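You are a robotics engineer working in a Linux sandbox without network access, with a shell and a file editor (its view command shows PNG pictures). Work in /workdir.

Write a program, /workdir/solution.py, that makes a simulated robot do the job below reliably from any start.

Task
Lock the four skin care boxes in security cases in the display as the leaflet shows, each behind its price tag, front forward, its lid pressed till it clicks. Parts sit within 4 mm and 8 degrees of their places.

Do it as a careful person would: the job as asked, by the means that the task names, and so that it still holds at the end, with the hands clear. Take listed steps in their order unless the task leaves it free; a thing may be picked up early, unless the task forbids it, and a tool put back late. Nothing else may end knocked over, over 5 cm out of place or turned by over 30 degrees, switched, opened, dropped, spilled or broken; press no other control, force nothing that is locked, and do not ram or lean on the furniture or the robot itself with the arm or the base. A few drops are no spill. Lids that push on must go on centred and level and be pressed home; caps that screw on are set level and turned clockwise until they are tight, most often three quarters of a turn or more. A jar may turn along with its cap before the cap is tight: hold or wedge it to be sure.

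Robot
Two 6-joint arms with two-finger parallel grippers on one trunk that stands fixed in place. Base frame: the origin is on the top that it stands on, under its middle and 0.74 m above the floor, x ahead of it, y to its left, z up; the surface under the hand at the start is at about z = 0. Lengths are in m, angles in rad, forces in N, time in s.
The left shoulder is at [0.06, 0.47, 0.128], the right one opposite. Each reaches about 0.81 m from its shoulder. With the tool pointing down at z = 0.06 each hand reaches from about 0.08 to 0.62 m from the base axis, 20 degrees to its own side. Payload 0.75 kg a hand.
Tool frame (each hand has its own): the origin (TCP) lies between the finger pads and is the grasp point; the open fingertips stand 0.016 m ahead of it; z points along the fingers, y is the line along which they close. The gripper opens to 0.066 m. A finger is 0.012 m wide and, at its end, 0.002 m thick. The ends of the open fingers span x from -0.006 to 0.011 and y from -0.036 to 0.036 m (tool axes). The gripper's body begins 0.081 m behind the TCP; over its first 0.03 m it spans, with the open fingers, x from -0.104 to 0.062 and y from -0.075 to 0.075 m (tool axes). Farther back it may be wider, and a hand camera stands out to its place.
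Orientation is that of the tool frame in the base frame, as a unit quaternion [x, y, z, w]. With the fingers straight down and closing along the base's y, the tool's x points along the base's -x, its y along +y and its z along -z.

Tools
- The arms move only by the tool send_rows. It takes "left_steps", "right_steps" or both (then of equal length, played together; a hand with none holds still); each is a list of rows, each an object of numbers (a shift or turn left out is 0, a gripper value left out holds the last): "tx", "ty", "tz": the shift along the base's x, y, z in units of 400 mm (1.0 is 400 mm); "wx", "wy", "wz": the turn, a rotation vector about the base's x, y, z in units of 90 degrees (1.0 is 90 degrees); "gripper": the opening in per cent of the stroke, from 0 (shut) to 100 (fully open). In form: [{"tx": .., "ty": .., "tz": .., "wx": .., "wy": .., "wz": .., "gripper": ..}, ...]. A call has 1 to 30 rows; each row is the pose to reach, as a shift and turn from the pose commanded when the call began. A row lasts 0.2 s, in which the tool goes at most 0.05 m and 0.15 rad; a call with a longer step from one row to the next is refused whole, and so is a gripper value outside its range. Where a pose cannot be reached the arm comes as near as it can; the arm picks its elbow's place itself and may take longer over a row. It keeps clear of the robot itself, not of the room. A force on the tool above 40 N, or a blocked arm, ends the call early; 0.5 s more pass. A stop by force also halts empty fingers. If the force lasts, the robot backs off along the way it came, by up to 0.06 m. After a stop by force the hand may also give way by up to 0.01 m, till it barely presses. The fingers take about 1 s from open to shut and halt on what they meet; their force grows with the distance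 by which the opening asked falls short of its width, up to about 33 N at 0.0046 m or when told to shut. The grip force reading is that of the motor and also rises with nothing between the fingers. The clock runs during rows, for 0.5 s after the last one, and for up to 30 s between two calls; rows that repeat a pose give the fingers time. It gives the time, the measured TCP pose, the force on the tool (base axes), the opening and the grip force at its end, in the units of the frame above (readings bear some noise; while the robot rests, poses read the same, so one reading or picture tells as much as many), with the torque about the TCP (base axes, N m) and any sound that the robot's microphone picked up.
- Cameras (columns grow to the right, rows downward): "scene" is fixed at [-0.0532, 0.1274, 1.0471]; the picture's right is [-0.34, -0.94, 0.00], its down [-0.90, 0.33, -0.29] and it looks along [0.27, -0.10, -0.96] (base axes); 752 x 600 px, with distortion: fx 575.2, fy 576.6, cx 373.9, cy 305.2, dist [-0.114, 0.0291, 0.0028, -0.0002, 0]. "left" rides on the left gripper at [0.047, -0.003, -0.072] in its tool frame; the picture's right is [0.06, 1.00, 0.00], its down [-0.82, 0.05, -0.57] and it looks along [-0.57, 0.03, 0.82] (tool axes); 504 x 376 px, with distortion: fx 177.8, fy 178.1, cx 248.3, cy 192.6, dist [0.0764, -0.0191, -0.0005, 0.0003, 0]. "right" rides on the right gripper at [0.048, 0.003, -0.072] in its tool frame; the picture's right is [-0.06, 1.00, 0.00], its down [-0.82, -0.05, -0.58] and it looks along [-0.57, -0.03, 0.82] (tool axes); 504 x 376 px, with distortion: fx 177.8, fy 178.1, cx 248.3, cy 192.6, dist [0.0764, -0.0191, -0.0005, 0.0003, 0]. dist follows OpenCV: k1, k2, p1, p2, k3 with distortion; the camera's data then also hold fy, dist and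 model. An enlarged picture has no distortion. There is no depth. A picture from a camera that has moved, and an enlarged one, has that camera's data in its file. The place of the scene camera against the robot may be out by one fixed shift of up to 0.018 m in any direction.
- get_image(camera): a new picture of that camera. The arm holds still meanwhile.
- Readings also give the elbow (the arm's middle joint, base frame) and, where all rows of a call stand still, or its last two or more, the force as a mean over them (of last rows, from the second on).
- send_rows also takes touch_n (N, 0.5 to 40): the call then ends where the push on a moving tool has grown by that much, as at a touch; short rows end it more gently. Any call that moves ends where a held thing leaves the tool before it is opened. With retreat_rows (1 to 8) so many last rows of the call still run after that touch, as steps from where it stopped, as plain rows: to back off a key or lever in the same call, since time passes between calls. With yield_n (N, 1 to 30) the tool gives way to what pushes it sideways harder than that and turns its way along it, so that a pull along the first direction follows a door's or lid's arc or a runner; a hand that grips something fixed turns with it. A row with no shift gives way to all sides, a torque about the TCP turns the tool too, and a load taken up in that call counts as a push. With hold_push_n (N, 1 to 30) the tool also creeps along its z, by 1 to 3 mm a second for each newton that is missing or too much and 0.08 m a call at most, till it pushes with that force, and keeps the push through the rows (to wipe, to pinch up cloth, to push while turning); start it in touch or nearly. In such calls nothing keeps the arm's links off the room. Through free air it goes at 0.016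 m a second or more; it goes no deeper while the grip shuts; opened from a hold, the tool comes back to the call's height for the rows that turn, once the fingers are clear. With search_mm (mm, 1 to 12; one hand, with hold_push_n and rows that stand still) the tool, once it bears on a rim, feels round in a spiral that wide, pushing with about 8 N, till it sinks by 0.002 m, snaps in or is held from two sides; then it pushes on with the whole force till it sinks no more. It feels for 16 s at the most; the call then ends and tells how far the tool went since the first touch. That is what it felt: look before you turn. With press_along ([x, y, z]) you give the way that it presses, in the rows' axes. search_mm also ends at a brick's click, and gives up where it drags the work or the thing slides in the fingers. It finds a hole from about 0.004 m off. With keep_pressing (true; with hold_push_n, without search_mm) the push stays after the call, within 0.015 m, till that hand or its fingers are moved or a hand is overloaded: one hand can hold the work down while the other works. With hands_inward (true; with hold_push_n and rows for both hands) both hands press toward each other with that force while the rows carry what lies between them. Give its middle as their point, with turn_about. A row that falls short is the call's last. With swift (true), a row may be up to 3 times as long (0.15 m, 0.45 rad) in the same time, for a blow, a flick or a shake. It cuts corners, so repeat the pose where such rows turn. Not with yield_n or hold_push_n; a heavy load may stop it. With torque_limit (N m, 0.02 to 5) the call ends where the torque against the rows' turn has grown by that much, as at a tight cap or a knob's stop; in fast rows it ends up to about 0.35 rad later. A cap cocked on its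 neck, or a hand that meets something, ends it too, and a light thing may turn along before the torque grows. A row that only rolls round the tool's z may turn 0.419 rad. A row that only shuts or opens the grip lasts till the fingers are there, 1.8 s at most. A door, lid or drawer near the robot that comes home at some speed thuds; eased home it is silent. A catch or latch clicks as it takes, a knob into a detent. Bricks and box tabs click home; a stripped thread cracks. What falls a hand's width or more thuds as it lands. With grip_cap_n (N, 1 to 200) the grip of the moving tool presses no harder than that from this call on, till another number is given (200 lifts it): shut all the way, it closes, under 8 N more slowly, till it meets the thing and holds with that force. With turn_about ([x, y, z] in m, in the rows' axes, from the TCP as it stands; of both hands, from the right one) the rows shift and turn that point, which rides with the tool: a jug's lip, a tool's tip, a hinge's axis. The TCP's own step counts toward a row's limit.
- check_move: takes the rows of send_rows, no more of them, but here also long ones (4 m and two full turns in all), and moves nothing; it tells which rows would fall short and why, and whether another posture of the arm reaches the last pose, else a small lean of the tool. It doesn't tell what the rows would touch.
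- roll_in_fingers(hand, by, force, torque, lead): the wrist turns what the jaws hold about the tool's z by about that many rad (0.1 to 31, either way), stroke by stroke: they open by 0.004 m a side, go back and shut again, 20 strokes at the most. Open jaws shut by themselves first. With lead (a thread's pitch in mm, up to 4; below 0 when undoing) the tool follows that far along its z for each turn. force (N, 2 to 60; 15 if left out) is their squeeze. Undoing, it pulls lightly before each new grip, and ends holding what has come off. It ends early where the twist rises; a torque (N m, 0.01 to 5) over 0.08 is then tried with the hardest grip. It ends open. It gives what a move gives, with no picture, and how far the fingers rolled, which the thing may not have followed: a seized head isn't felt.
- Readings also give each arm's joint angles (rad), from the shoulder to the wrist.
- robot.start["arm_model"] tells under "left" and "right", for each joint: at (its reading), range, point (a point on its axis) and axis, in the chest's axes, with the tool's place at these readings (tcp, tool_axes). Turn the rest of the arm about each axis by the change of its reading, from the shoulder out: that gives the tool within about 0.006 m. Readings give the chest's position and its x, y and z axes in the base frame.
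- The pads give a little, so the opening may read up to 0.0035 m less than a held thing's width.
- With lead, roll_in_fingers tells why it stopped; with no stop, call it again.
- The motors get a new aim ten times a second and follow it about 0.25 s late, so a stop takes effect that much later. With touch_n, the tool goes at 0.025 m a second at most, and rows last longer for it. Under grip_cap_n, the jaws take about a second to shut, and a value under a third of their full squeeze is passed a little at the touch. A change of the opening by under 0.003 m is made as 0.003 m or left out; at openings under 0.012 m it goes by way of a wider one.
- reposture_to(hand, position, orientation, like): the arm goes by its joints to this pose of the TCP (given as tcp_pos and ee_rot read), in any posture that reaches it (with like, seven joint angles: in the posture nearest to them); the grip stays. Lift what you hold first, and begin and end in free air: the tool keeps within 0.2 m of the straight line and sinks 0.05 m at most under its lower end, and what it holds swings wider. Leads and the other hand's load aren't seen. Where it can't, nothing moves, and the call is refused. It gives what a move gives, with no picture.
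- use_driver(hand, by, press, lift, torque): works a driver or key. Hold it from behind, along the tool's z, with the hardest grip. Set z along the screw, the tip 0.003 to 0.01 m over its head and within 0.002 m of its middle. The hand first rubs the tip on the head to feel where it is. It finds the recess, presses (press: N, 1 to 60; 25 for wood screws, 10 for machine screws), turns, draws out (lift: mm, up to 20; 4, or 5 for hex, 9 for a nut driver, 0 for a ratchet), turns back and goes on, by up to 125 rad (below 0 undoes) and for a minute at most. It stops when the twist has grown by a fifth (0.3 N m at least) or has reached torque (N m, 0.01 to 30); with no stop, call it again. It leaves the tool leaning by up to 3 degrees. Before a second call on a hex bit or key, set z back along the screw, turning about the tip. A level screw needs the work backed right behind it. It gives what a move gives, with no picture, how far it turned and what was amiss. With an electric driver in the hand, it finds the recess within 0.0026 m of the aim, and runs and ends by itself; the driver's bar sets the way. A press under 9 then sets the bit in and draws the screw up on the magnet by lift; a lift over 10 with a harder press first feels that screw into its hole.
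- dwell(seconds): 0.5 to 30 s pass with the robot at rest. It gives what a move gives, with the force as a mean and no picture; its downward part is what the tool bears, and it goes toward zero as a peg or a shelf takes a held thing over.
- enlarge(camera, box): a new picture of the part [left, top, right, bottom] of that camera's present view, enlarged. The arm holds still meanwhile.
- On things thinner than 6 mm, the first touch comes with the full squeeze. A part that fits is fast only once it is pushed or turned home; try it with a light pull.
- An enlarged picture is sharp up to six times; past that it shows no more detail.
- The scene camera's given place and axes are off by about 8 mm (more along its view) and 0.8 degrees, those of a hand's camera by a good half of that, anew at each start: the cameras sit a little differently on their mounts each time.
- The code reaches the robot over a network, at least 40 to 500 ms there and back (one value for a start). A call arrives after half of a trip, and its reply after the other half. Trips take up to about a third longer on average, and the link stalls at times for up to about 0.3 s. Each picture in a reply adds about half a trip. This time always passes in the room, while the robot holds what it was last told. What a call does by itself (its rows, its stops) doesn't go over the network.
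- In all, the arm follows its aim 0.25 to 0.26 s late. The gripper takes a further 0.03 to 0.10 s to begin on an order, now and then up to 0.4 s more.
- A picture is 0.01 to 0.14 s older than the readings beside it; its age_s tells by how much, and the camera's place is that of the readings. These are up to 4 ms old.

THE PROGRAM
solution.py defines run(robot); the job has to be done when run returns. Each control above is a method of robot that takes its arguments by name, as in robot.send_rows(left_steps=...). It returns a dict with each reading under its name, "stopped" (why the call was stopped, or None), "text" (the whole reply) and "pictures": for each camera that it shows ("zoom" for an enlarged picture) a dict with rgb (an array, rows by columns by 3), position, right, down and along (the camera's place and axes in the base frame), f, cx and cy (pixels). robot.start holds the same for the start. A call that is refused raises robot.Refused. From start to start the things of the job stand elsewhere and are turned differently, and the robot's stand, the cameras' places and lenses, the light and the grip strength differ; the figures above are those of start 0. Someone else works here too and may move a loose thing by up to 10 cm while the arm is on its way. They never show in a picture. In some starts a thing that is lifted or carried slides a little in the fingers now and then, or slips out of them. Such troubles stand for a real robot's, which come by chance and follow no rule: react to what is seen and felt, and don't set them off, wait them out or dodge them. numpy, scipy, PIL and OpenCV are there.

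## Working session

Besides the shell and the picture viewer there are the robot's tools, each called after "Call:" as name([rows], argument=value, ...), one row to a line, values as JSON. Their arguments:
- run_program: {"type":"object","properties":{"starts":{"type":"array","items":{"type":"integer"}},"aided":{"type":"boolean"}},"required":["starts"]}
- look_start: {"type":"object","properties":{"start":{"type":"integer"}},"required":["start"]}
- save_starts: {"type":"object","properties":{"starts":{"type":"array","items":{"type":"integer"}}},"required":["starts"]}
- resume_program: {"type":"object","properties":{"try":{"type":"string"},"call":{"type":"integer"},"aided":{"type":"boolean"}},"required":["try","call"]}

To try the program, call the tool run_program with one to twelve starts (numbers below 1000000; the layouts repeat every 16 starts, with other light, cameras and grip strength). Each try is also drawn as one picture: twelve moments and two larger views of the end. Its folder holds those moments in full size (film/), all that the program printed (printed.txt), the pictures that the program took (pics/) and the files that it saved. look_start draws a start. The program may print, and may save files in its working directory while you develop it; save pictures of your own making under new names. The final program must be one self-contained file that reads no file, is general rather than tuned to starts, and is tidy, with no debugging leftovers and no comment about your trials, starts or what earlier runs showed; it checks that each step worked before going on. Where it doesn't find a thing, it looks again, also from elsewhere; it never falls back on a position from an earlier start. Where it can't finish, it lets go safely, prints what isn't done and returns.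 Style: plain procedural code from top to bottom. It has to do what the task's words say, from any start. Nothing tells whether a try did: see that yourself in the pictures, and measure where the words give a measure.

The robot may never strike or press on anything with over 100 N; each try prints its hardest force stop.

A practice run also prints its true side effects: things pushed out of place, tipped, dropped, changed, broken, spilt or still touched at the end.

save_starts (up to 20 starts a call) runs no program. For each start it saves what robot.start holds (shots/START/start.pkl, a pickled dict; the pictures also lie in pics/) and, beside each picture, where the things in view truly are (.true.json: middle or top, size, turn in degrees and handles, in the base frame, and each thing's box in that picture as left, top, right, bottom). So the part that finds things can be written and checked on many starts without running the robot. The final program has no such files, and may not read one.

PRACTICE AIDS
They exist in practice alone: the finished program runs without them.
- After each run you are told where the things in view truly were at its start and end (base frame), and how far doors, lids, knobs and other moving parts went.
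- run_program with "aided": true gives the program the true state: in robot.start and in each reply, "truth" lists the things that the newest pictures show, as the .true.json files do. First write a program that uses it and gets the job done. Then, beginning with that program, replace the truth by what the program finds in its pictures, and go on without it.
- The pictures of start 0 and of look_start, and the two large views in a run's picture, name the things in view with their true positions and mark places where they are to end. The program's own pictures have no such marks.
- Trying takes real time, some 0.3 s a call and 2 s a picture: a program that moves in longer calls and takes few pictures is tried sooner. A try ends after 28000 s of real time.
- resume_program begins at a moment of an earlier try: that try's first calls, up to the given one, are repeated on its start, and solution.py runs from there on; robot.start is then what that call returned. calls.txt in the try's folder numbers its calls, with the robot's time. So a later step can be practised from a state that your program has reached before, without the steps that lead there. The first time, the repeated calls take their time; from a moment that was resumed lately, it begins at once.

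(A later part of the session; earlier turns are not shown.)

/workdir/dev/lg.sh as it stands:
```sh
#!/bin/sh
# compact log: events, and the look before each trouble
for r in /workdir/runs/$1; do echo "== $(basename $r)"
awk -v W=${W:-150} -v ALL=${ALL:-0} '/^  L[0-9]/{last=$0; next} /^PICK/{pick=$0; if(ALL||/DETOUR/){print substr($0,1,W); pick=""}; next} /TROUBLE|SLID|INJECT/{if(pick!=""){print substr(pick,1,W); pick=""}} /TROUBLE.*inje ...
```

```bash
cd /workdir && dev/lg.sh 019_start34 | head -90; ls runs/019_start34 | head -50
```

```text
== 019_start34
PICK #48 t=69 tall case [ 0.343 -0.218  0.043] right tilt 0 cost 0.0 slot 3 
 L019 #52 t=76 r ok 0.1s  s:0.00/5 tl:0.93/9 wl:0.87/69 tc:0.86/70
  SLID 0.6s [  0.4  -0.1   3.4 | 0.14  0.20  0.05]
   #99 t=140 send_rows STOPPED stopped in row 6 (left hand): the held thing left the tool; the commanded pose is now the measured one 
PICK #85 t=125 day cream [0.381 0.099 0.029] left tilt -0 cost 0.1 slot 2 read
 L038 #97 t=136 l ok 0.1s  d:0.43/69 dc:1.00/54 sf:0.94/41 wl:0.77/36 wc:1.00/8
  TROUBLE the left arm fell short: stopped in row 6 (left hand): the held thing left the tool; the commanded pose is now the measured one
  FITS1 day cream 6s m0.84 z35 t76a err[0 2 4]/0 | m0.84 z26 t1a err[ 2 -5 -5]/0 | m0.80 z19 t85a err[  4 -10 -12]/0
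  FOUND day cream [0.396 0.088 0.03 ] m0.88 z30 t1a err[ 2 -1 -1]/0 slot None
SURVEY #112 6.7s []
PICK #165 t=247 sun fluid [0.421 0.302 0.049] left tilt -27 cost 2.0 slot 3 read
  INJECT drop in row 18 of 23
  FITS2 sun fluid 1s m0.97 z17 t90 err[ 1 -1  0]/90
  FOUND sun fluid [ 0.349 -0.131  0.017] m0.97 z17 t90 err[ 1 -1  0]/90 slot None
SURVEY #193 1.5s sf~(349,-131,17) []
PICK #193 t=301 sun fluid [ 0.349 -0.131  0.017] right tilt 45 cost 7.0 DETOUR [ 0.38  -0.14   0.049] read
PICK #230 t=359 serum [ 0.263 -0.203  0.049] right tilt 0 cost 2.0 DETOUR [0.12  0.    0.049] read
PICK #301 t=413 wide lid [0.225 0.353 0.017] left tilt -0 cost 0.0 slot 1 
 L108 #336 t=454 l ok 0.6s  inhand[ 0.0 0.0 -0.0 |-0.02 -0.01 0.01] goal[ 3.8 0.2 16.0 |-0.72 -0.43 0.15] d:0.98/59 s:0.94/34 dc:0.50/6 tc:1.00/17 wc:0.94/16 *wl:0.78/73
  TROUBLE the wide lid does not line up with its place
 L121 #364 t=477 l ok 0.1s  inhand[ -0.0 -0.0 -0.1 |-0.01 -0.76 -0.00] goal[ 1.1 -2.5 7.3 | 0.45 -0.44 0.15] d:0.99/50 s:0.90/39 dc:0.64/10 tc:1.00/18 wc:0.88/17 *wl:0.83/73
  TROUBLE the wide lid does not go in
PICK #398 t=508 wide lid [ 0.298 -0.329  0.017] right tilt 0 cost 0.0 slot 2 
 L144 #419 t=540 r ok 0.2s  inhand[ -0.2 0.0 -0.2 | 0.11 6.83 0.04] goal[ 0.7 0.2 20.1 |-5.96 -0.65 -0.48] d:0.58/39 s:0.95/22 dc:0.61/12 wl:0.83/33 tl:1.00/7 tc:0.73/11 *wl:0.90/7
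  TROUBLE the wide lid slid in the fingers
PICK #430 t=558 wide lid [ 0.122 -0.12   0.017] right tilt 0 cost 0.0 slot 2 
 L155 #447 t=580 r ok 0.2s  inhand[ -0.5 -0.0 0.4 | 0.05 4.57 0.21] goal[ 0.9 0.8 21.5 |-3.69 -0.55 -0.55] d:0.66/40 s:0.93/22 dc:0.62/12 wl:0.83/32 tl:1.00/7 tc:0.80/11 *wl:0.88/7
  TROUBLE the wide lid slid in the fingers
PICK #458 t=594 wide lid [ 0.121 -0.121  0.017] right tilt 0 cost 0.0 slot 2 
 L163 #469 t=610 r ok 0.1s  inhand[ -0.2 0.1 0.1 |-0.23 2.30 0.41] goal[ 0.5 -0.2 22.2 |-2.47 0.15 -0.44] d:0.95/55 s:0.91/30 dc:0.51/6 wl:0.85/43 tl:0.94/12 tc:0.78/14 *wl:0.92/64
  SLID 0.5s [ -1.0  -0.1   0.3 | 0.08  7.85  0.02]
 L165 #473 t=614 r ok 0.2s  inhand[ -0.9 -0.0 0.4 | 0.30 8.38 0.07] goal[ -1.2 0.7 18.7 |-8.07 -0.48 -0.35] d:0.77/38 s:0.89/24 dc:0.34/11 wl:0.84/36 tl:0.97/9 tc:0.81/11 *wl:0.91/
  TROUBLE the wide lid slid in the fingers
PICK #484 t=632 tall lid [ 0.298 -0.434  0.017] right tilt -0 cost 0.0 slot 3 
 L169 #486 t=638 r FAIL 0.1s  tl:0.09/68
  TROUBLE the tall lid is not seen where it was
  FITS3 tall lid 1s m1.00 z17 t180 err[0 3 0]/0 | m1.00 z17 t0 err[ 0 -1  0]/0 | m0.81 z24 t90 err[-1 15  7]/0
  FOUND tall lid [ 0.252 -0.46   0.017] m1.00 z17 t180 err[0 3 0]/0 slot None
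SURVEY #500 1.3s []
PICK #504 t=645 tall lid [ 0.252 -0.46   0.017] right tilt -0 cost 0.0 slot 3 read
 L187 #542 t=692 r ok 0.2s  inhand[ 0.0 -0.0 -0.1 | 0.05 -0.08 -0.04] goal[ 2.6 -1.4 16.5 | 1.02 -0.47 -0.01] d:0.49/124 dc:0.96/21 wl:0.78/62 tl:1.00/4 wl:1.00/28 wc:0.84/17 *tl:0
  TROUBLE the tall lid does not line up with its place
PICK #570 t=724 tall lid [0.143 0.16  0.016] left tilt 0 cost 0.3 slot 0 
 L201 #578 t=743 l ok 0.0s  d:0.47/24 tl:1.00/71
  SLID 0.4s [ -2.4  -0.0  -0.3 | 0.28 -0.25  0.16]
 L213 #604 t=771 l ok 0.1s  inhand[ -0.1 -0.1 -1.1 |-2.43 -1.75 -0.04] goal[ 3.8 -4.4 13.3 | 0.65 2.12 0.43] d:1.00/45 wl:0.80/35 *tl:0.96/59
  TROUBLE the tall lid does not go in
PICK #633 t=793 wide lid [ 0.121 -0.118  0.017] right tilt -0 cost 2.0 DETOUR [ 0.12  -0.12   0.017] 
 L226 #639 t=812 r ok 0.0s  wl:0.99/80
  SLID 0.4s [ -2.1  -0.1  -0.4 | 0.05  0.21  0.14]
PICK #646 t=820 wide lid [ 0.122 -0.122  0.017] right tilt -0 cost 0.0 slot 2 
 L230 #650 t=823 r ok 0.0s  wl:1.00/79
  SLID 0.5s [ -1.9  -0.0  -0.2 |-0.28  0.23 -0.36]
SURVEY #677 0.2s []
calls.txt
film
film.png
finds
log.txt
looks
moves.pkl
pics
printed.txt
solution.py
state_009.pkl
state_024.pkl
state_048.pkl
state_065.pkl
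state_085.pkl
state_117.pkl
state_142.pkl
state_165.pkl
state_193.pkl
state_205.pkl
state_230.pkl
state_243.pkl
state_301.pkl
state_398.pkl
state_430.pkl
state_458.pkl
state_484.pkl
state_504.pkl
state_570.pkl
state_633.pkl
state_646.pkl
state_end.pkl
survey_102.pkl
survey_179.pkl
survey_488.pkl
survey_671.pkl
```

```bash
cd /workdir && cat dev/lib.py dev/l1.py dev/l2.py dev/ed.py dev/cat.py; ls dev
```

```text
import glob, pickle, json, sys, time
_src=''.join(open(f).read() for f in sorted(glob.glob('/workdir/src/*.py')))
open('/tmp/_built.py','w').write(_src)
exec(compile(_src,'/tmp/_built.py','exec'))
np.set_printoptions(precision=3,suppress=True,linewidth=170)
def kind_of(n):
    n=n.replace('security ','').replace('lock ','').replace(' box','')
    return n if n in SIZE else None
def true_things(truth,sd=(0.3,0.3,0.05),rd=(0.02,0.02,0.3)):
    out=[]
    for t in truth:
        k=kind_of(t['name'])
        if k: out.append(dict(kind=k,pose=pose(t['centre'],rot_z(t['yaw']*DEG)),cov=spread(np.array(sd),np.array(rd))))
    return out
def draw(picture,camera,things,scale=1,gain=1.3,others=()):
    im=np.clip(picture['rgb']*gain,0,255).astype(np.uint8)[:,:,::-1].copy()
    im[picture['free']==0]=im[picture['free']==0]//2+np.array([60,0,0],np.uint8)
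    im=cv2.resize(im,None,fx=scale,fy=scale,interpolation=cv2.INTER_CUBIC)
    for t in things:
        e=visible_edges(picture,camera,t,list(things)+list(others))
        if len(e['uv'])==0: continue
        d,tr=edge_points(picture,e,2)
        for u,dd,w in zip(e['uv'],d,tr):
            c=(0,255,0) if w>0.3 and abs(dd)<1.2 else (0,0,255)
            cv2.circle(im,tuple(np.rint(((u+0.5)*scale-0.5)*16).astype(int)),16,c,-1,cv2.LINE_AA,4)
    return im
def back(picture,camera,uv,z):
    d=camera[:3,:3]@np.r_[(np.array(uv)-picture['centre'])/picture['f'],1]
    return camera[:3,3]+d*(z-camera[2,3])/d[2]
def fmt(d): return '['+' '.join('%5.1f'%v for v in d[:3]/MM)+' |'+' '.join('%5.2f'%v for v in d[3:]/DEG)+']'
def grid(ims,cols,path):
    h=max(i.shape[0] for i in ims); w=max(i.shape[1] for i in ims)
    c=np.zeros(((len(ims)+cols-1)//cols*h,cols*w,3),np.uint8)
    for k,i in enumerate(ims): c[k//cols*h:k//cols*h+i.shape[0],k%cols*w:k%cols*w+i.shape[1]]=i
    cv2.imwrite(path,c)
from PIL import Image
def load_pic(path):
    j=json.load(open(path.replace('.png','.json'))); j['rgb']=np.array(Image.open(path).convert('RGB')); return j
import sys; sys.path.insert(0,'/workdir/dev')
from lib import *
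def replay(f):
    st,hand,P,foc,truth=pickle.load(open(f,'rb')); job=pickle.loads(st); P['rgb']=P['rgb'].astype(np.float32)
    focus=[job['things'][i] for i in foc]; T0=tool_now(job,hand)
    ok=look(job,hand,focus,picture=P)
    return job,hand,P,focus,ok,offset(tool_now(job,hand),T0)
if __name__=='__main__':
    n=0; t0=time.time(); sup=[]
    for f in sorted(sum((glob.glob('runs/%s/looks/*.pkl'%a) for a in sys.argv[1:]),[])):
        job,hand,P,focus,ok,d=replay(f); n+=1
        if focus: sup.append(focus[0]['support'])
        if not ok or focus and focus[0]['support']<0.68: print(f[5:].replace('/looks',''),ok,fmt(d),[(t['kind'],round(float(t['support']),2),int(t['seen'])) for t in focus[:1]])
    print(n,'%.0fs'%(time.time()-t0),np.percentile(sup,[1,5,25,50]))
from l1 import *
ims=[]
for a in sys.argv[1:]:
    r,n=a.split('/'); job,hand,P,focus,ok,d=replay('runs/%s/looks/%s.pkl'%(r,n)); arm=job[hand]
    ims.append(draw(P,arm['eye']['pose'],on_table(job)+([arm['load']] if arm['load'] else []),3,1.6)[60:800,380:1130])
grid(ims,min(3,len(ims)),'view/f1.png')
def sub(path,a,b):
    path='/workdir/src/'+path.replace('.py','')+'.py'
    s=open(path).read(); assert s.count(a)==1,(path,a,s.count(a)); open(path,'w').write(s.replace(a,b))
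def redef(path,name,text):
    """replace a top-level def"""
    import re
    path='/workdir/src/'+path.replace('.py','')+'.py'; s=open(path).read()
    m=re.search(r'^def %s\(.*?(?=^\S|\Z)'%name,s,re.S|re.M) if False else None
    a=s.index('def %s('%name); assert a==0 or s[a-1]=='\n'
    m=re.search(r'\n\n\n(?=\S)|\Z',s[a:]); b=a+m.start()
    open(path,'w').write(s[:a]+text.strip('\n')+('\n' if b==len(s) else '')+s[b:] if text else s[:a]+s[b:].lstrip('\n'))
import sys, cv2, numpy as np
# cat.py out cols scale files...
out,cols,sc=sys.argv[1],int(sys.argv[2]),float(sys.argv[3])
ims=[cv2.imread(f) for f in sys.argv[4:]]
ims=[cv2.resize(i,None,fx=sc,fy=sc,interpolation=cv2.INTER_AREA if sc<1 else cv2.INTER_CUBIC) for i in ims]
h=max(i.shape[0] for i in ims); w=max(i.shape[1] for i in ims)
rows=(len(ims)+cols-1)//cols
c=np.zeros((rows*h,cols*w,3),np.uint8)
for k,i in enumerate(ims):
    y,x=(k//cols)*h,(k%cols)*w
    c[y:y+i.shape[0],x:x+i.shape[1]]=i
    cv2.putText(c,sys.argv[4+k].split('/')[-1][:-4],(x+4,y+14),0,0.45,(0,255,255),1)
cv2.imwrite(out,c)
__pycache__
cat.py
d0.py
d1.py
d2.py
d3.py
d4.py
d5.py
data.py
ed.py
f1.py
f2.py
f3.py
f4.py
fake.py
g1.py
g2.py
h1.py
h2.py
h3.py
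harness.py
k1.py
k2.py
k3.py
k4.py
k5.py
k6.py
kin.py
l1.py
l2.py
lg.sh
lib.py
mont.py
p1.py
p2.py
p3.py
rig.py
s1.py
s10.py
s11.py
s2.py
s3.py
s4.py
s5.py
s6.py
s7.py
s8.py
s9.py
t1.py
tr.py
x_body.py
x_drop.py
x_inj.py
x_stiff.py
```

```bash
cd /workdir && sed -n '/^PICK #301/,/^PICK #484/p' runs/019_start34/log.txt | sed 's/arm\[[^]]*\]//; s/  */ /g' | cut -c1-150; ls start0 start0/pics; python - <<'E'
import json
j=json.load(open('/workdir/shots/0/pics/000_scene.true.json')) if __import__('os').path.exists('/workdir/shots/0/pics/000_scene.true.json') else None
print(j)
E
```

```text
PICK #301 t=413 wide lid [0.225 0.353 0.017] left tilt -0 cost 0.0 slot 1 
 L092 #303 t=424 l ok 0.0s wl:0.93/82
 L093 #305 t=426 l ok 0.0s wl:0.95/83
 L094 #307 t=427 l ok 0.0s wl:0.99/80
 gripped 53.4 force 33
 L095 #310 t=434 l ok 0.1s inhand[ 0.7 0.0 2.7 |-0.09 -0.27 -0.11] goal[ 3.3 0.5 31.4 | 0.53 0.39 0.16] d:1.00/63 s:1.00/24 dc:0.59/7 tc:1.00/8 wc:0.9
 L096 #312 t=435 l ok 0.1s inhand[ -0.0 -0.0 -0.0 | 0.05 -0.05 -0.00] goal[ 3.5 0.9 27.2 | 0.14 0.01 0.22] d:1.00/63 s:0.96/28 dc:0.68/6 tc:1.00/17 wc
 L097 #314 t=437 l ok 0.1s inhand[ 0.0 0.0 0.0 | 0.01 0.01 -0.01] goal[ 1.0 1.1 26.9 | 0.27 -0.03 0.23] d:0.97/64 s:0.99/28 dc:0.61/5 tc:1.00/18 wc:0.
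 L098 #316 t=438 l ok 0.1s inhand[ 0.1 0.0 -0.0 |-0.00 0.20 0.03] goal[ 0.9 0.3 14.9 | 0.06 -0.06 0.10] d:0.99/56 s:0.89/33 dc:0.51/5 tc:1.00/18 wc:0.
 L099 #318 t=440 l ok 0.1s inhand[ -0.0 0.0 0.0 |-0.01 0.00 0.00] goal[ 0.9 0.4 11.8 | 0.17 -0.01 0.05] d:0.99/55 s:0.91/35 dc:0.48/4 tc:0.96/18 wc:0.
 L100 #320 t=441 l ok 0.1s inhand[ 0.0 -0.0 -0.0 |-0.01 -0.01 -0.02] goal[ 1.4 0.8 11.4 | 0.21 0.00 -0.02] d:1.00/56 s:0.88/35 dc:0.45/3 tc:0.93/18 wc
 L101 #322 t=442 l ok 0.1s inhand[ 0.0 -0.0 -0.0 | 0.02 0.01 0.02] goal[ 1.3 1.1 11.0 | 0.24 0.00 -0.06] d:1.00/57 s:0.91/35 tc:1.00/18 wc:0.87/15 *wl
 L102 #324 t=444 l ok 0.1s inhand[ -0.0 -0.0 0.0 | 0.01 -0.00 0.01] goal[ 1.3 1.2 10.7 | 0.27 -0.00 -0.10] d:0.99/57 s:0.91/35 tc:0.97/18 wc:0.87/15 *
 L103 #326 t=445 l ok 0.6s inhand[ 0.0 0.0 -0.0 |-0.03 0.04 -0.01] goal[ 2.2 0.2 10.5 |-0.10 -0.13 0.09] d:0.96/55 s:0.92/35 dc:0.47/4 tc:1.00/18 wc:0
 L104 #328 t=447 l ok 0.1s inhand[ -0.1 0.0 0.1 |-0.10 -0.17 -0.06] goal[ 1.7 2.1 8.1 | 0.33 0.18 0.09] d:0.93/59 s:0.92/36 tc:1.00/18 wc:0.86/14 *wl:
 L105 #330 t=448 l ok 0.1s inhand[ 0.0 -0.0 -0.0 | 0.10 0.03 0.06] goal[ 2.4 2.0 12.8 |-0.07 -0.10 -0.02] d:0.88/59 s:0.88/34 tc:1.00/18 wc:0.87/15 *w
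 L106 #332 t=450 l ok 0.6s inhand[ 0.1 -0.0 -0.1 | 0.02 0.27 -0.07] goal[ 4.1 -1.4 14.8 |-1.21 -0.54 0.18] d:0.99/58 s:0.92/35 dc:0.58/9 tc:1.00/17 wc
 L107 #334 t=452 l ok 0.6s inhand[ -0.0 0.0 0.0 |-0.03 -0.13 0.06] goal[ 3.8 0.1 15.6 |-0.69 -0.45 0.15] d:1.00/59 s:0.89/34 dc:0.70/6 tc:1.00/17 wc:0
 L108 #336 t=454 l ok 0.6s inhand[ 0.0 0.0 -0.0 |-0.02 -0.01 0.01] goal[ 3.8 0.2 16.0 |-0.72 -0.43 0.15] d:0.98/59 s:0.94/34 dc:0.50/6 tc:1.00/17 wc:0
 TROUBLE the wide lid does not line up with its place
 L109 #340 t=458 l ok 0.1s inhand[ -0.0 -0.0 0.0 |-0.01 -0.05 -0.02] goal[ 1.7 2.4 79.9 | 0.02 -0.05 0.11] d:0.84/73 dc:0.76/6 wc:1.00/13 wc:0.95/20 *
 L110 #342 t=460 l ok 0.1s inhand[ 0.0 -0.0 -0.0 | 0.09 0.13 -0.05] goal[ 1.7 2.3 37.2 | 0.02 -0.12 0.21] d:0.98/64 s:1.00/22 dc:0.57/6 tc:1.00/4 wc:1
 L111 #344 t=462 l ok 0.1s inhand[ -0.1 0.0 0.1 | 0.01 -0.11 0.05] goal[ 1.9 1.6 27.3 |-0.08 -0.15 0.16] d:1.00/63 s:1.00/28 dc:0.68/5 tc:1.00/8 wc:0.
 L112 #346 t=463 l ok 0.1s inhand[ 0.1 0.0 -0.1 |-0.09 -0.08 0.03] goal[ 1.6 0.5 25.0 |-0.11 0.12 0.19] d:1.00/59 s:0.96/28 dc:0.77/7 tc:1.00/18 wc:0.
 L113 #348 t=465 l ok 0.6s inhand[ 0.0 -0.0 -0.0 | 0.06 0.09 -0.01] goal[ 1.8 0.2 15.3 |-0.23 0.06 0.06] d:1.00/58 s:0.92/34 dc:0.64/6 tc:1.00/18 wc:0
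 L114 #350 t=467 l ok 0.1s inhand[ -0.0 0.0 0.0 |-0.04 -0.02 0.01] goal[ 1.8 0.7 12.4 |-0.23 0.04 -0.04] d:0.98/55 s:0.92/35 dc:0.44/5 tc:1.00/18 wc:0
 L115 #352 t=468 l ok 0.1s inhand[ -0.0 -0.0 0.0 | 0.04 -0.00 0.00] goal[ 2.9 1.5 11.5 | 0.02 -0.28 -0.09] d:1.00/56 s:0.92/35 tc:1.00/17 wc:0.93/15 *
 L116 #354 t=470 l ok 0.1s inhand[ 0.0 0.0 -0.0 |-0.02 0.02 0.00] goal[ 2.5 1.6 11.1 | 0.06 -0.20 -0.10] d:0.98/56 s:0.92/35 tc:1.00/17 wc:0.93/15 *wl
 L117 #356 t=471 l ok 0.1s inhand[ -0.1 0.0 0.0 |-0.03 -0.14 -0.02] goal[ 1.8 2.0 10.2 | 0.31 -0.12 -0.13] d:0.92/59 s:0.91/35 tc:1.00/18 wc:0.87/15 *
 L118 #358 t=472 l ok 0.1s inhand[ 0.1 -0.0 -0.0 | 0.02 0.10 0.01] goal[ 1.2 1.2 9.1 | 0.16 0.05 0.21] d:0.99/56 s:0.91/35 tc:1.00/18 wc:0.87/15 *wl:0
 L119 #360 t=474 l ok 0.6s inhand[ 0.1 -0.0 -0.0 | 0.11 0.09 -0.01] goal[ 0.6 -0.8 9.2 |-0.36 0.13 0.21] d:0.99/62 s:0.92/37 dc:0.54/6 tc:1.00/18 wc:0
 L120 #362 t=476 l ok 0.1s inhand[ -0.1 0.0 -0.1 |-0.15 -1.41 -0.02] goal[ 1.5 -2.4 7.0 | 0.52 -0.10 0.16] d:0.98/51 s:0.90/39 dc:0.58/9 tc:1.00/18 wc
 L121 #364 t=477 l ok 0.1s inhand[ -0.0 -0.0 -0.1 |-0.01 -0.76 -0.00] goal[ 1.1 -2.5 7.3 | 0.45 -0.44 0.15] d:0.99/50 s:0.90/39 dc:0.64/10 tc:1.00/18 
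 TROUBLE the wide lid does not go in
 L122 #367 t=480 l ok 0.1s inhand[ -0.1 0.0 0.1 |-0.08 -0.12 -0.05] goal[ 1.4 -1.8 79.7 | 0.70 -0.37 0.34] d:0.82/74 s:1.00/6 dc:0.68/9 wc:0.92/24 *wl
 L123 #369 t=482 l ok 0.6s inhand[ 0.0 0.0 0.0 | 0.07 0.04 0.02] goal[ 0.2 1.0 36.4 |-0.26 -0.11 0.30] d:1.00/63 s:1.00/24 dc:0.96/8 tc:1.00/6 wc:1.00
 L124 #371 t=484 l ok 0.1s inhand[ 0.0 -0.0 -0.0 |-0.02 -0.04 0.00] goal[ 0.2 0.5 24.8 |-0.03 0.09 0.22] d:0.97/62 s:0.91/30 dc:0.86/8 tc:1.00/18 wc:0
 L125 #373 t=486 l ok 0.7s inhand[ 0.0 0.0 -0.0 |-0.07 0.12 0.01] goal[ 0.8 -0.2 17.0 |-0.09 0.18 0.14] d:1.00/59 s:0.87/34 dc:0.75/8 tc:0.96/18 wc:0.
 L126 #375 t=488 l ok 0.6s inhand[ -0.0 0.0 -0.0 | 0.05 -0.13 -0.02] goal[ 2.8 0.1 12.4 |-0.14 -0.14 0.16] d:0.98/60 s:0.93/36 dc:0.60/8 tc:1.00/18 wc
 L127 #377 t=490 l ok 0.7s inhand[ -0.0 0.0 -0.0 | 0.01 -0.05 0.01] goal[ 2.5 1.2 11.2 | 0.09 -0.06 0.13] d:0.99/60 s:0.92/36 dc:0.60/6 tc:1.00/18 wc:
 L128 #379 t=492 l ok 0.1s inhand[ -0.0 -0.0 -0.0 | 0.02 -0.05 0.03] goal[ 2.3 1.6 10.7 | 0.18 -0.03 0.11] d:0.98/59 s:0.92/36 dc:0.41/5 tc:1.00/18 wc
 L129 #381 t=493 l ok 0.6s inhand[ 0.0 0.0 0.0 | 0.01 0.20 -0.03] goal[ 1.6 0.9 10.3 |-0.11 0.13 0.19] d:0.92/64 s:0.91/38 dc:0.53/6 tc:1.00/18 wc:0.9
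 L130 #383 t=495 l ok 0.6s inhand[ -0.0 0.0 -0.0 |-0.03 -0.07 -0.00] goal[ 3.3 0.7 9.6 |-0.06 -0.38 -0.02] d:0.97/64 s:0.92/38 dc:0.56/6 tc:1.00/18 wc
 L131 #385 t=497 l ok 0.6s inhand[ 0.0 -0.0 0.0 |-0.02 0.07 0.00] goal[ 2.7 0.8 9.1 |-0.07 -0.25 0.00] d:1.00/65 s:0.91/38 dc:0.50/6 tc:1.00/18 wc:0.9
 L132 #387 t=499 l ok 0.6s inhand[ -0.0 -0.0 -0.0 | 0.02 -0.12 0.02] goal[ 1.8 1.7 9.1 | 0.30 -0.07 0.01] d:0.93/61 s:0.92/38 dc:0.39/5 tc:1.00/18 wc:
 L133 #389 t=501 l ok 0.6s inhand[ 0.0 -0.0 -0.0 |-0.00 0.14 -0.01] goal[ 1.1 -0.1 9.0 |-0.33 0.17 -0.05] d:1.00/66 s:0.93/38 dc:0.56/7 tc:1.00/18 wc:
 L134 #391 t=503 l ok 0.6s inhand[ 0.0 -0.0 -0.0 | 0.03 -0.04 0.01] goal[ 0.6 -0.2 3.4 |-0.58 -0.03 0.16] d:0.86/69 s:0.87/42 dc:0.45/7 tc:1.00/18 wc:
 #392 t=505 send_rows heard: snap
 PRESS [ 5 -2 26]* [ 1 -1 8]
 L135 #396 t=508 l ok 0.1s d:0.97/132 s:0.75/39 dc:0.81/8 wl:0.62/82 tc:1.00/17 wc:1.00/19
 PUT slot 1 [ 1.0 -0.6 0.0 |-0.00 -0.00 0.14]
PICK #398 t=508 wide lid [ 0.298 -0.329 0.017] right tilt 0 cost 0.0 slot 2 
 L136 #402 t=521 r ok 0.1s d:0.78/47 sf:0.64/11 wl:0.79/6 tl:1.00/10 wl:0.85/82 wc:1.00/3
 L137 #404 t=523 r ok 0.1s d:0.78/39 dc:0.00/4 sf:0.14/7 tl:1.00/9 wl:0.96/80
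 gripped 53.4 force 33
 L138 #407 t=530 r ok 0.6s inhand[ -1.1 -0.0 0.1 |-0.20 0.22 -0.37] goal[ -0.2 -9.4 34.4 |-0.33 0.42 0.30] d:0.90/63 s:0.92/27 sf:0.64/12 wl:0.85/38 t
 L139 #409 t=532 r ok 0.1s inhand[ 0.0 -0.0 0.0 |-0.00 -0.06 -0.03] goal[ 0.4 -2.1 25.0 |-0.28 0.08 0.30] d:0.95/59 s:0.92/29 dc:0.70/5 wl:0.86/42 tl:
 L140 #411 t=534 r ok 0.1s inhand[ -0.1 -0.0 -0.1 | 0.01 2.47 0.16] goal[ 0.5 -1.6 22.1 |-2.66 -0.16 0.17] d:0.98/56 s:0.90/30 dc:0.56/6 wl:0.86/44 tl
 L141 #413 t=535 r ok 0.1s inhand[ -0.0 0.1 -0.0 |-0.37 1.08 0.31] goal[ 1.0 0.4 21.9 |-3.12 0.01 -0.16] d:0.96/53 s:0.90/29 dc:0.06/6 wl:0.85/42 tl:0
 L142 #415 t=537 r ok 0.1s inhand[ -0.0 -0.1 -0.2 | 0.07 5.03 -0.09] goal[ 0.6 -0.3 21.4 |-4.16 -0.46 -0.03] d:0.95/52 s:0.91/27 dc:0.67/7 wl:0.85/40 
 L143 #417 t=538 r ok 0.1s inhand[ -0.1 -0.0 -0.2 |-0.13 4.95 0.30] goal[ 0.8 -0.2 21.4 |-4.02 -0.33 -0.29] d:0.87/38 s:0.90/24 dc:0.66/9 wl:0.84/36 t
 L144 #419 t=540 r ok 0.2s inhand[ -0.2 0.0 -0.2 | 0.11 6.83 0.04] goal[ 0.7 0.2 20.1 |-5.96 -0.65 -0.48] d:0.58/39 s:0.95/22 dc:0.61/12 wl:0.83/33 tl
 TROUBLE the wide lid slid in the fingers
 L145 #422 t=543 r ok 0.1s inhand[ 0.0 -0.0 0.0 | 0.02 0.25 -0.01] goal[ 1.9 -0.7 75.4 |-6.65 -0.05 -0.91] d:0.75/57 s:1.00/13 dc:0.82/12 tc:0.76/5 wc
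 L146 #426 t=553 r ok 0.2s inhand[ -0.6 0.0 5.4 | 0.47 -3.04 -0.53] goal[ 2.9 -2.5 7.3 |-1.24 -3.00 0.83] d:0.41/60 dc:0.58/17 sf:0.95/45 wc:0.61/4 *w
 L147 #430 t=558 r ok 0.1s d:0.66/85 dc:0.93/17 sf:0.95/41 wl:1.00/85 wc:0.99/6 tc:0.93/10
 PUT slot None [ 1.8 0.3 0.0 |-0.00 0.01 -0.09]
PICK #430 t=558 wide lid [ 0.122 -0.12 0.017] right tilt 0 cost 0.0 slot 2 
 L148 #432 t=562 r ok 0.1s d:0.63/103 dc:0.82/20 sf:0.92/38 wl:0.83/82 wc:1.00/6 tc:0.85/14
 L149 #434 t=564 r ok 0.1s d:0.73/117 dc:0.64/7 sf:0.95/20 wl:0.87/80 wc:1.00/7
 gripped 53.4 force 33
 L150 #437 t=571 r ok 0.6s inhand[ 0.4 -0.0 -0.2 | 0.07 0.48 -0.13] goal[ -2.2 -10.1 35.3 |-0.76 0.34 -0.34] d:0.89/62 s:0.91/27 sf:0.35/14 wl:0.85/38
 L151 #439 t=573 r ok 0.6s inhand[ 0.0 -0.0 0.0 | 0.03 -0.10 -0.04] goal[ -0.3 -1.8 24.9 |-0.40 0.19 0.15] d:0.96/57 s:0.91/29 dc:0.66/5 wl:0.85/42 tl
 L152 #441 t=575 r ok 0.1s inhand[ -0.1 0.1 -0.2 |-0.49 3.27 0.36] goal[ 0.4 0.6 21.8 |-3.21 0.26 -0.17] d:0.90/54 s:0.91/30 dc:0.60/6 wl:0.85/43 tl:0
 L153 #443 t=577 r ok 0.1s inhand[ -0.3 -0.1 -0.2 | 0.24 5.85 -0.05] goal[ 0.1 0.6 20.8 |-4.94 -0.31 -0.07] d:0.94/48 s:0.90/28 dc:0.61/7 wl:0.85/40 t
 L154 #445 t=578 r ok 0.1s inhand[ -0.4 -0.0 0.2 | 0.13 4.04 0.09] goal[ 0.6 0.6 21.8 |-3.27 -0.38 -0.25] d:0.91/39 s:0.91/24 dc:0.79/10 wl:0.83/35 tl
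 L155 #447 t=580 r ok 0.2s inhand[ -0.5 -0.0 0.4 | 0.05 4.57 0.21] goal[ 0.9 0.8 21.5 |-3.69 -0.55 -0.55] d:0.66/40 s:0.93/22 dc:0.62/12 wl:0.83/32 tl
 TROUBLE the wide lid slid in the fingers
 L156 #450 t=583 r ok 0.1s inhand[ -0.0 0.0 0.1 |-0.03 0.12 -0.07] goal[ 2.1 -0.2 76.9 |-4.76 0.05 -0.79] d:0.79/58 s:1.00/13 dc:0.82/12 tc:0.76/3 *wl
 L157 #454 t=589 r ok 0.2s inhand[ 0.5 -0.0 2.8 | 0.07 0.55 -0.23] goal[ 1.9 -1.8 9.3 |-0.54 0.57 0.33] d:0.46/64 dc:0.60/17 sf:0.95/47 wc:0.81/4 *wl:
 L158 #458 t=594 r ok 0.1s d:0.59/83 dc:0.94/17 sf:0.96/40 wl:1.00/86 wc:0.96/6 tc:0.91/10
 PUT slot None [ 0.9 -1.2 0.0 | 0.00 0.01 0.16]
PICK #458 t=594 wide lid [ 0.121 -0.121 0.017] right tilt 0 cost 0.0 slot 2 
 L159 #460 t=597 r ok 0.1s d:0.64/102 dc:0.88/20 sf:0.91/38 wl:0.84/82 wc:1.00/7 tc:0.86/14
 L160 #462 t=599 r ok 0.1s d:0.66/117 dc:0.64/7 sf:0.95/18 wl:0.92/78 wc:0.99/7
 gripped 53.6 force 33
 L161 #465 t=606 r ok 0.6s inhand[ 0.4 -0.0 -0.0 |-0.02 0.42 -0.02] goal[ -0.4 -10.0 34.9 |-0.79 -0.08 -0.16] d:0.84/63 s:0.91/28 sf:0.58/13 wl:0.85/3
 L162 #467 t=608 r ok 0.6s inhand[ -0.0 -0.0 0.1 |-0.02 -0.00 -0.10] goal[ 0.5 -1.5 26.1 |-0.53 0.05 -0.03] d:0.94/59 s:0.91/29 dc:0.44/5 wl:0.85/41 t
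 L163 #469 t=610 r ok 0.1s inhand[ -0.2 0.1 0.1 |-0.23 2.30 0.41] goal[ 0.5 -0.2 22.2 |-2.47 0.15 -0.44] d:0.95/55 s:0.91/30 dc:0.51/6 wl:0.85/43 tl:0
 SLID 0.5s [ -1.0 -0.1 0.3 | 0.08 7.85 0.02]
 L164 #471 t=612 r ok 0.6s inhand[ -0.9 -0.1 0.2 | 0.10 7.83 0.05] goal[ -0.2 1.0 17.5 |-10.00 0.02 -0.55] d:0.95/54 s:0.89/30 dc:0.57/6 wl:0.87/47 tl
 L165 #473 t=614 r ok 0.2s inhand[ -0.9 -0.0 0.4 | 0.30 8.38 0.07] goal[ -1.2 0.7 18.7 |-8.07 -0.48 -0.35] d:0.77/38 s:0.89/24 dc:0.34/11 wl:0.84/36 t
 TROUBLE the wide lid slid in the fingers
 L166 #476 t=618 r ok 0.1s inhand[ -0.0 0.0 0.1 |-0.14 0.28 -0.11] goal[ -0.1 0.2 77.5 |-8.82 -0.12 -0.52] d:0.86/61 s:1.00/14 dc:0.69/11 tl:0.87/4 tc
 L167 #480 t=627 r ok 0.2s inhand[ 0.1 0.0 -0.1 |-0.14 0.11 -0.09] goal[ -0.2 -2.2 14.5 | 0.38 0.40 0.07] d:0.41/59 dc:0.59/17 sf:0.95/46 wc:0.67/4 *w
 L168 #484 t=632 r ok 0.1s d:0.55/83 dc:0.93/17 sf:0.95/40 wl:1.00/86 wc:1.00/6 tc:0.91/10
 PUT slot None [ 0.6 1.2 0.1 |-0.00 0.01 -0.23]
PICK #484 t=632 tall lid [ 0.298 -0.434 0.017] right tilt -0 cost 0.0 slot 3 
start0:
pics

start0/pics:
000_left.json
000_left.png
000_right.json
000_right.png
000_scene.json
000_scene.png
{'time_s': 0.0, 'things': [{'name': 'tall security case', 'centre': [0.379, 0.322, 0.043], 'size': [0.042, 0.042, 0.086], 'yaw': -42.0, 'tilt': 0, 'foot_top_z': [0.0, 0.086], 'box': [169, 256, 213, 299]}, {'name': 'serum box', 'centre': [0.135, -0.181, 0.049], 'size': [0.034, 0.034, 0.098], 'yaw': -103.0, 'tilt': 0, 'foot_top_z': [0.0, 0.098], 'box': [478, 291, 510, 326]}, {'name': 'wide security case', 'centre': [0.374, 0.198, 0.025], 'size': [0.064, 0.048, 0.05], 'yaw': -44.0, 'tilt': 0, 'foot_top_z': [0.0, 0.05], 'box': [235, 239, 278, 287]}, {'name': 'night cream box', 'centre': [0.425, -0.262, 0.031], 'size': [0.056,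 0.04, 0.062], 'yaw': -73.0, 'tilt': 0, 'foot_top_z': [0.0, 0.062], 'box': [454, 155, 491, 189]}, {'name': 'wide security case', 'centre': [0.389, -0.042, 0.025], 'size': [0.064, 0.048, 0.05], 'yaw': -119.0, 'tilt': 0, 'foot_top_z': [0.0, 0.05], 'box': [354, 197, 393, 235]}, {'name': 'day cream box', 'centre': [0.337, 0.099, 0.031], 'size': [0.056, 0.04, 0.062], 'yaw': 111.0, 'tilt': 0, 'foot_top_z': [0.0, 0.062], 'box': [292, 240, 331, 285]}, {'name': 'tall security case', 'centre': [0.242, -0.235, 0.043], 'size': [0.042, 0.042, 0.086], 'yaw': -109.0, 'tilt': 0, 'foot_top_z': [0.0, 0.086], 'box': [480, 229, 513, 267]}, {'name': 'sun fluid box', 'centre': [0.276, 0.419, 0.049], 'size': [0.034, 0.034, 0.098], 'yaw': 160.0, 'tilt': 0, 'foot_top_z': [0.0, 0.098], 'box': [135, 331, 172, 361]}, {'name': 'tall lock lid', 'centre': [0.068, 0.194, 0.017], 'size': [0.048, 0.048, 0.034], 'yaw': -19.0, 'tilt': 0, 'foot_top_z': [0.0, 0.034], 'box': [294, 403, 324, 432]}, {'name': 'wide lock lid', 'centre': [0.203, 0.341, 0.017], 'size': [0.07, 0.054, 0.034], 'yaw': -88.0, 'tilt': 0, 'foot_top_z': [0.0, 0.034], 'box': [186, 351, 234, 396]}, {'name': 'wide lock lid', 'centre': [0.069, -0.291, 0.017], 'size': [0.07, 0.054, 0.034], 'yaw': -51.0, 'tilt': 0, 'foot_top_z': [0.0, 0.034], 'box': [534, 302, 580, 352]}, {'name': 'tall lock lid', 'centre': [0.27, -0.435, 0.017], 'size': [0.048, 0.048, 0.034], 'yaw': -136.0, 'tilt': 0, 'foot_top_z': [0.0, 0.034], 'box': [561, 193, 596, 229]}, {'name': 'security case leaflet', 'centre': [0.576, 0.099, 0.133], 'size': [0.42, 0.193, 0.265], 'yaw': -89.0, 'tilt': 0, 'foot_top_z': [0.0, 0.265], 'box': [120, 23, 391, 239]}]}
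```

```bash
cd /workdir && python dev/l2.py 019_start34/139 019_start34/141 019_start34/144 019_start34/102 019_start34/107 019_start34/121; python - <<'E'
import pickle
for n in (59,139,141,144):
    try:
        t=pickle.load(open('/workdir/runs/019_start34/looks/%03d.pkl'%n,'rb'))[4]
        print(n,[(u['name'],u['centre'],u['yaw'],u['tilt']) for u in t if 'cream' in u['name'] or 'wide' in u['name'] or 'disp' in u['name']])
    except Exception as e: print(e)
E
```

```text
59 [('wide security case', [0.265, 0.054, 0.033], 90.0, 0), ('night cream box', [0.267, 0.054, 0.092], -90.0, 0), ('wide security case', [0.266, -0.035, 0.033], -90.0, 0), ('day cream box', [0.265, -0.036, 0.043], -90.0, 0), ('wide lock lid', [0.224, 0.351, 0.017], -125.0, 0), ('wide lock lid', [0.297, -0.328, 0.017], -121.0, 0)]
139 [('wide security case', [0.266, 0.054, 0.033], 90.0, 0), ('night cream box', [0.267, 0.054, 0.043], -90.0, 0), ('wide security case', [0.266, -0.035, 0.033], -90.0, 0), ('day cream box', [0.265, -0.036, 0.043], -90.0, 0), ('wide lock lid', [0.266, 0.054, 0.067], -90.0, 0), ('wide lock lid', [0.266, -0.028, 0.092], -90.0, 0)]
141 [('wide security case', [0.266, 0.054, 0.033], 90.0, 0), ('night cream box', [0.267, 0.054, 0.043], -90.0, 0), ('wide security case', [0.266, -0.035, 0.033], -90.0, 0), ('day cream box', [0.266, -0.035, 0.043], -90.0, 0), ('wide lock lid', [0.266, 0.054, 0.067], -90.0, 0), ('wide lock lid', [0.266, -0.025, 0.089], -90.0, 3)]
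144 [('wide security case', [0.266, 0.054, 0.033], 90.0, 0), ('night cream box', [0.267, 0.054, 0.043], -90.0, 0), ('wide security case', [0.266, -0.035, 0.033], -90.0, 0), ('day cream box', [0.265, -0.035, 0.043], -90.0, 1), ('wide lock lid', [0.266, 0.054, 0.067], -90.0, 0), ('wide lock lid', [0.266, -0.025, 0.087], -91.0, 6)]
```

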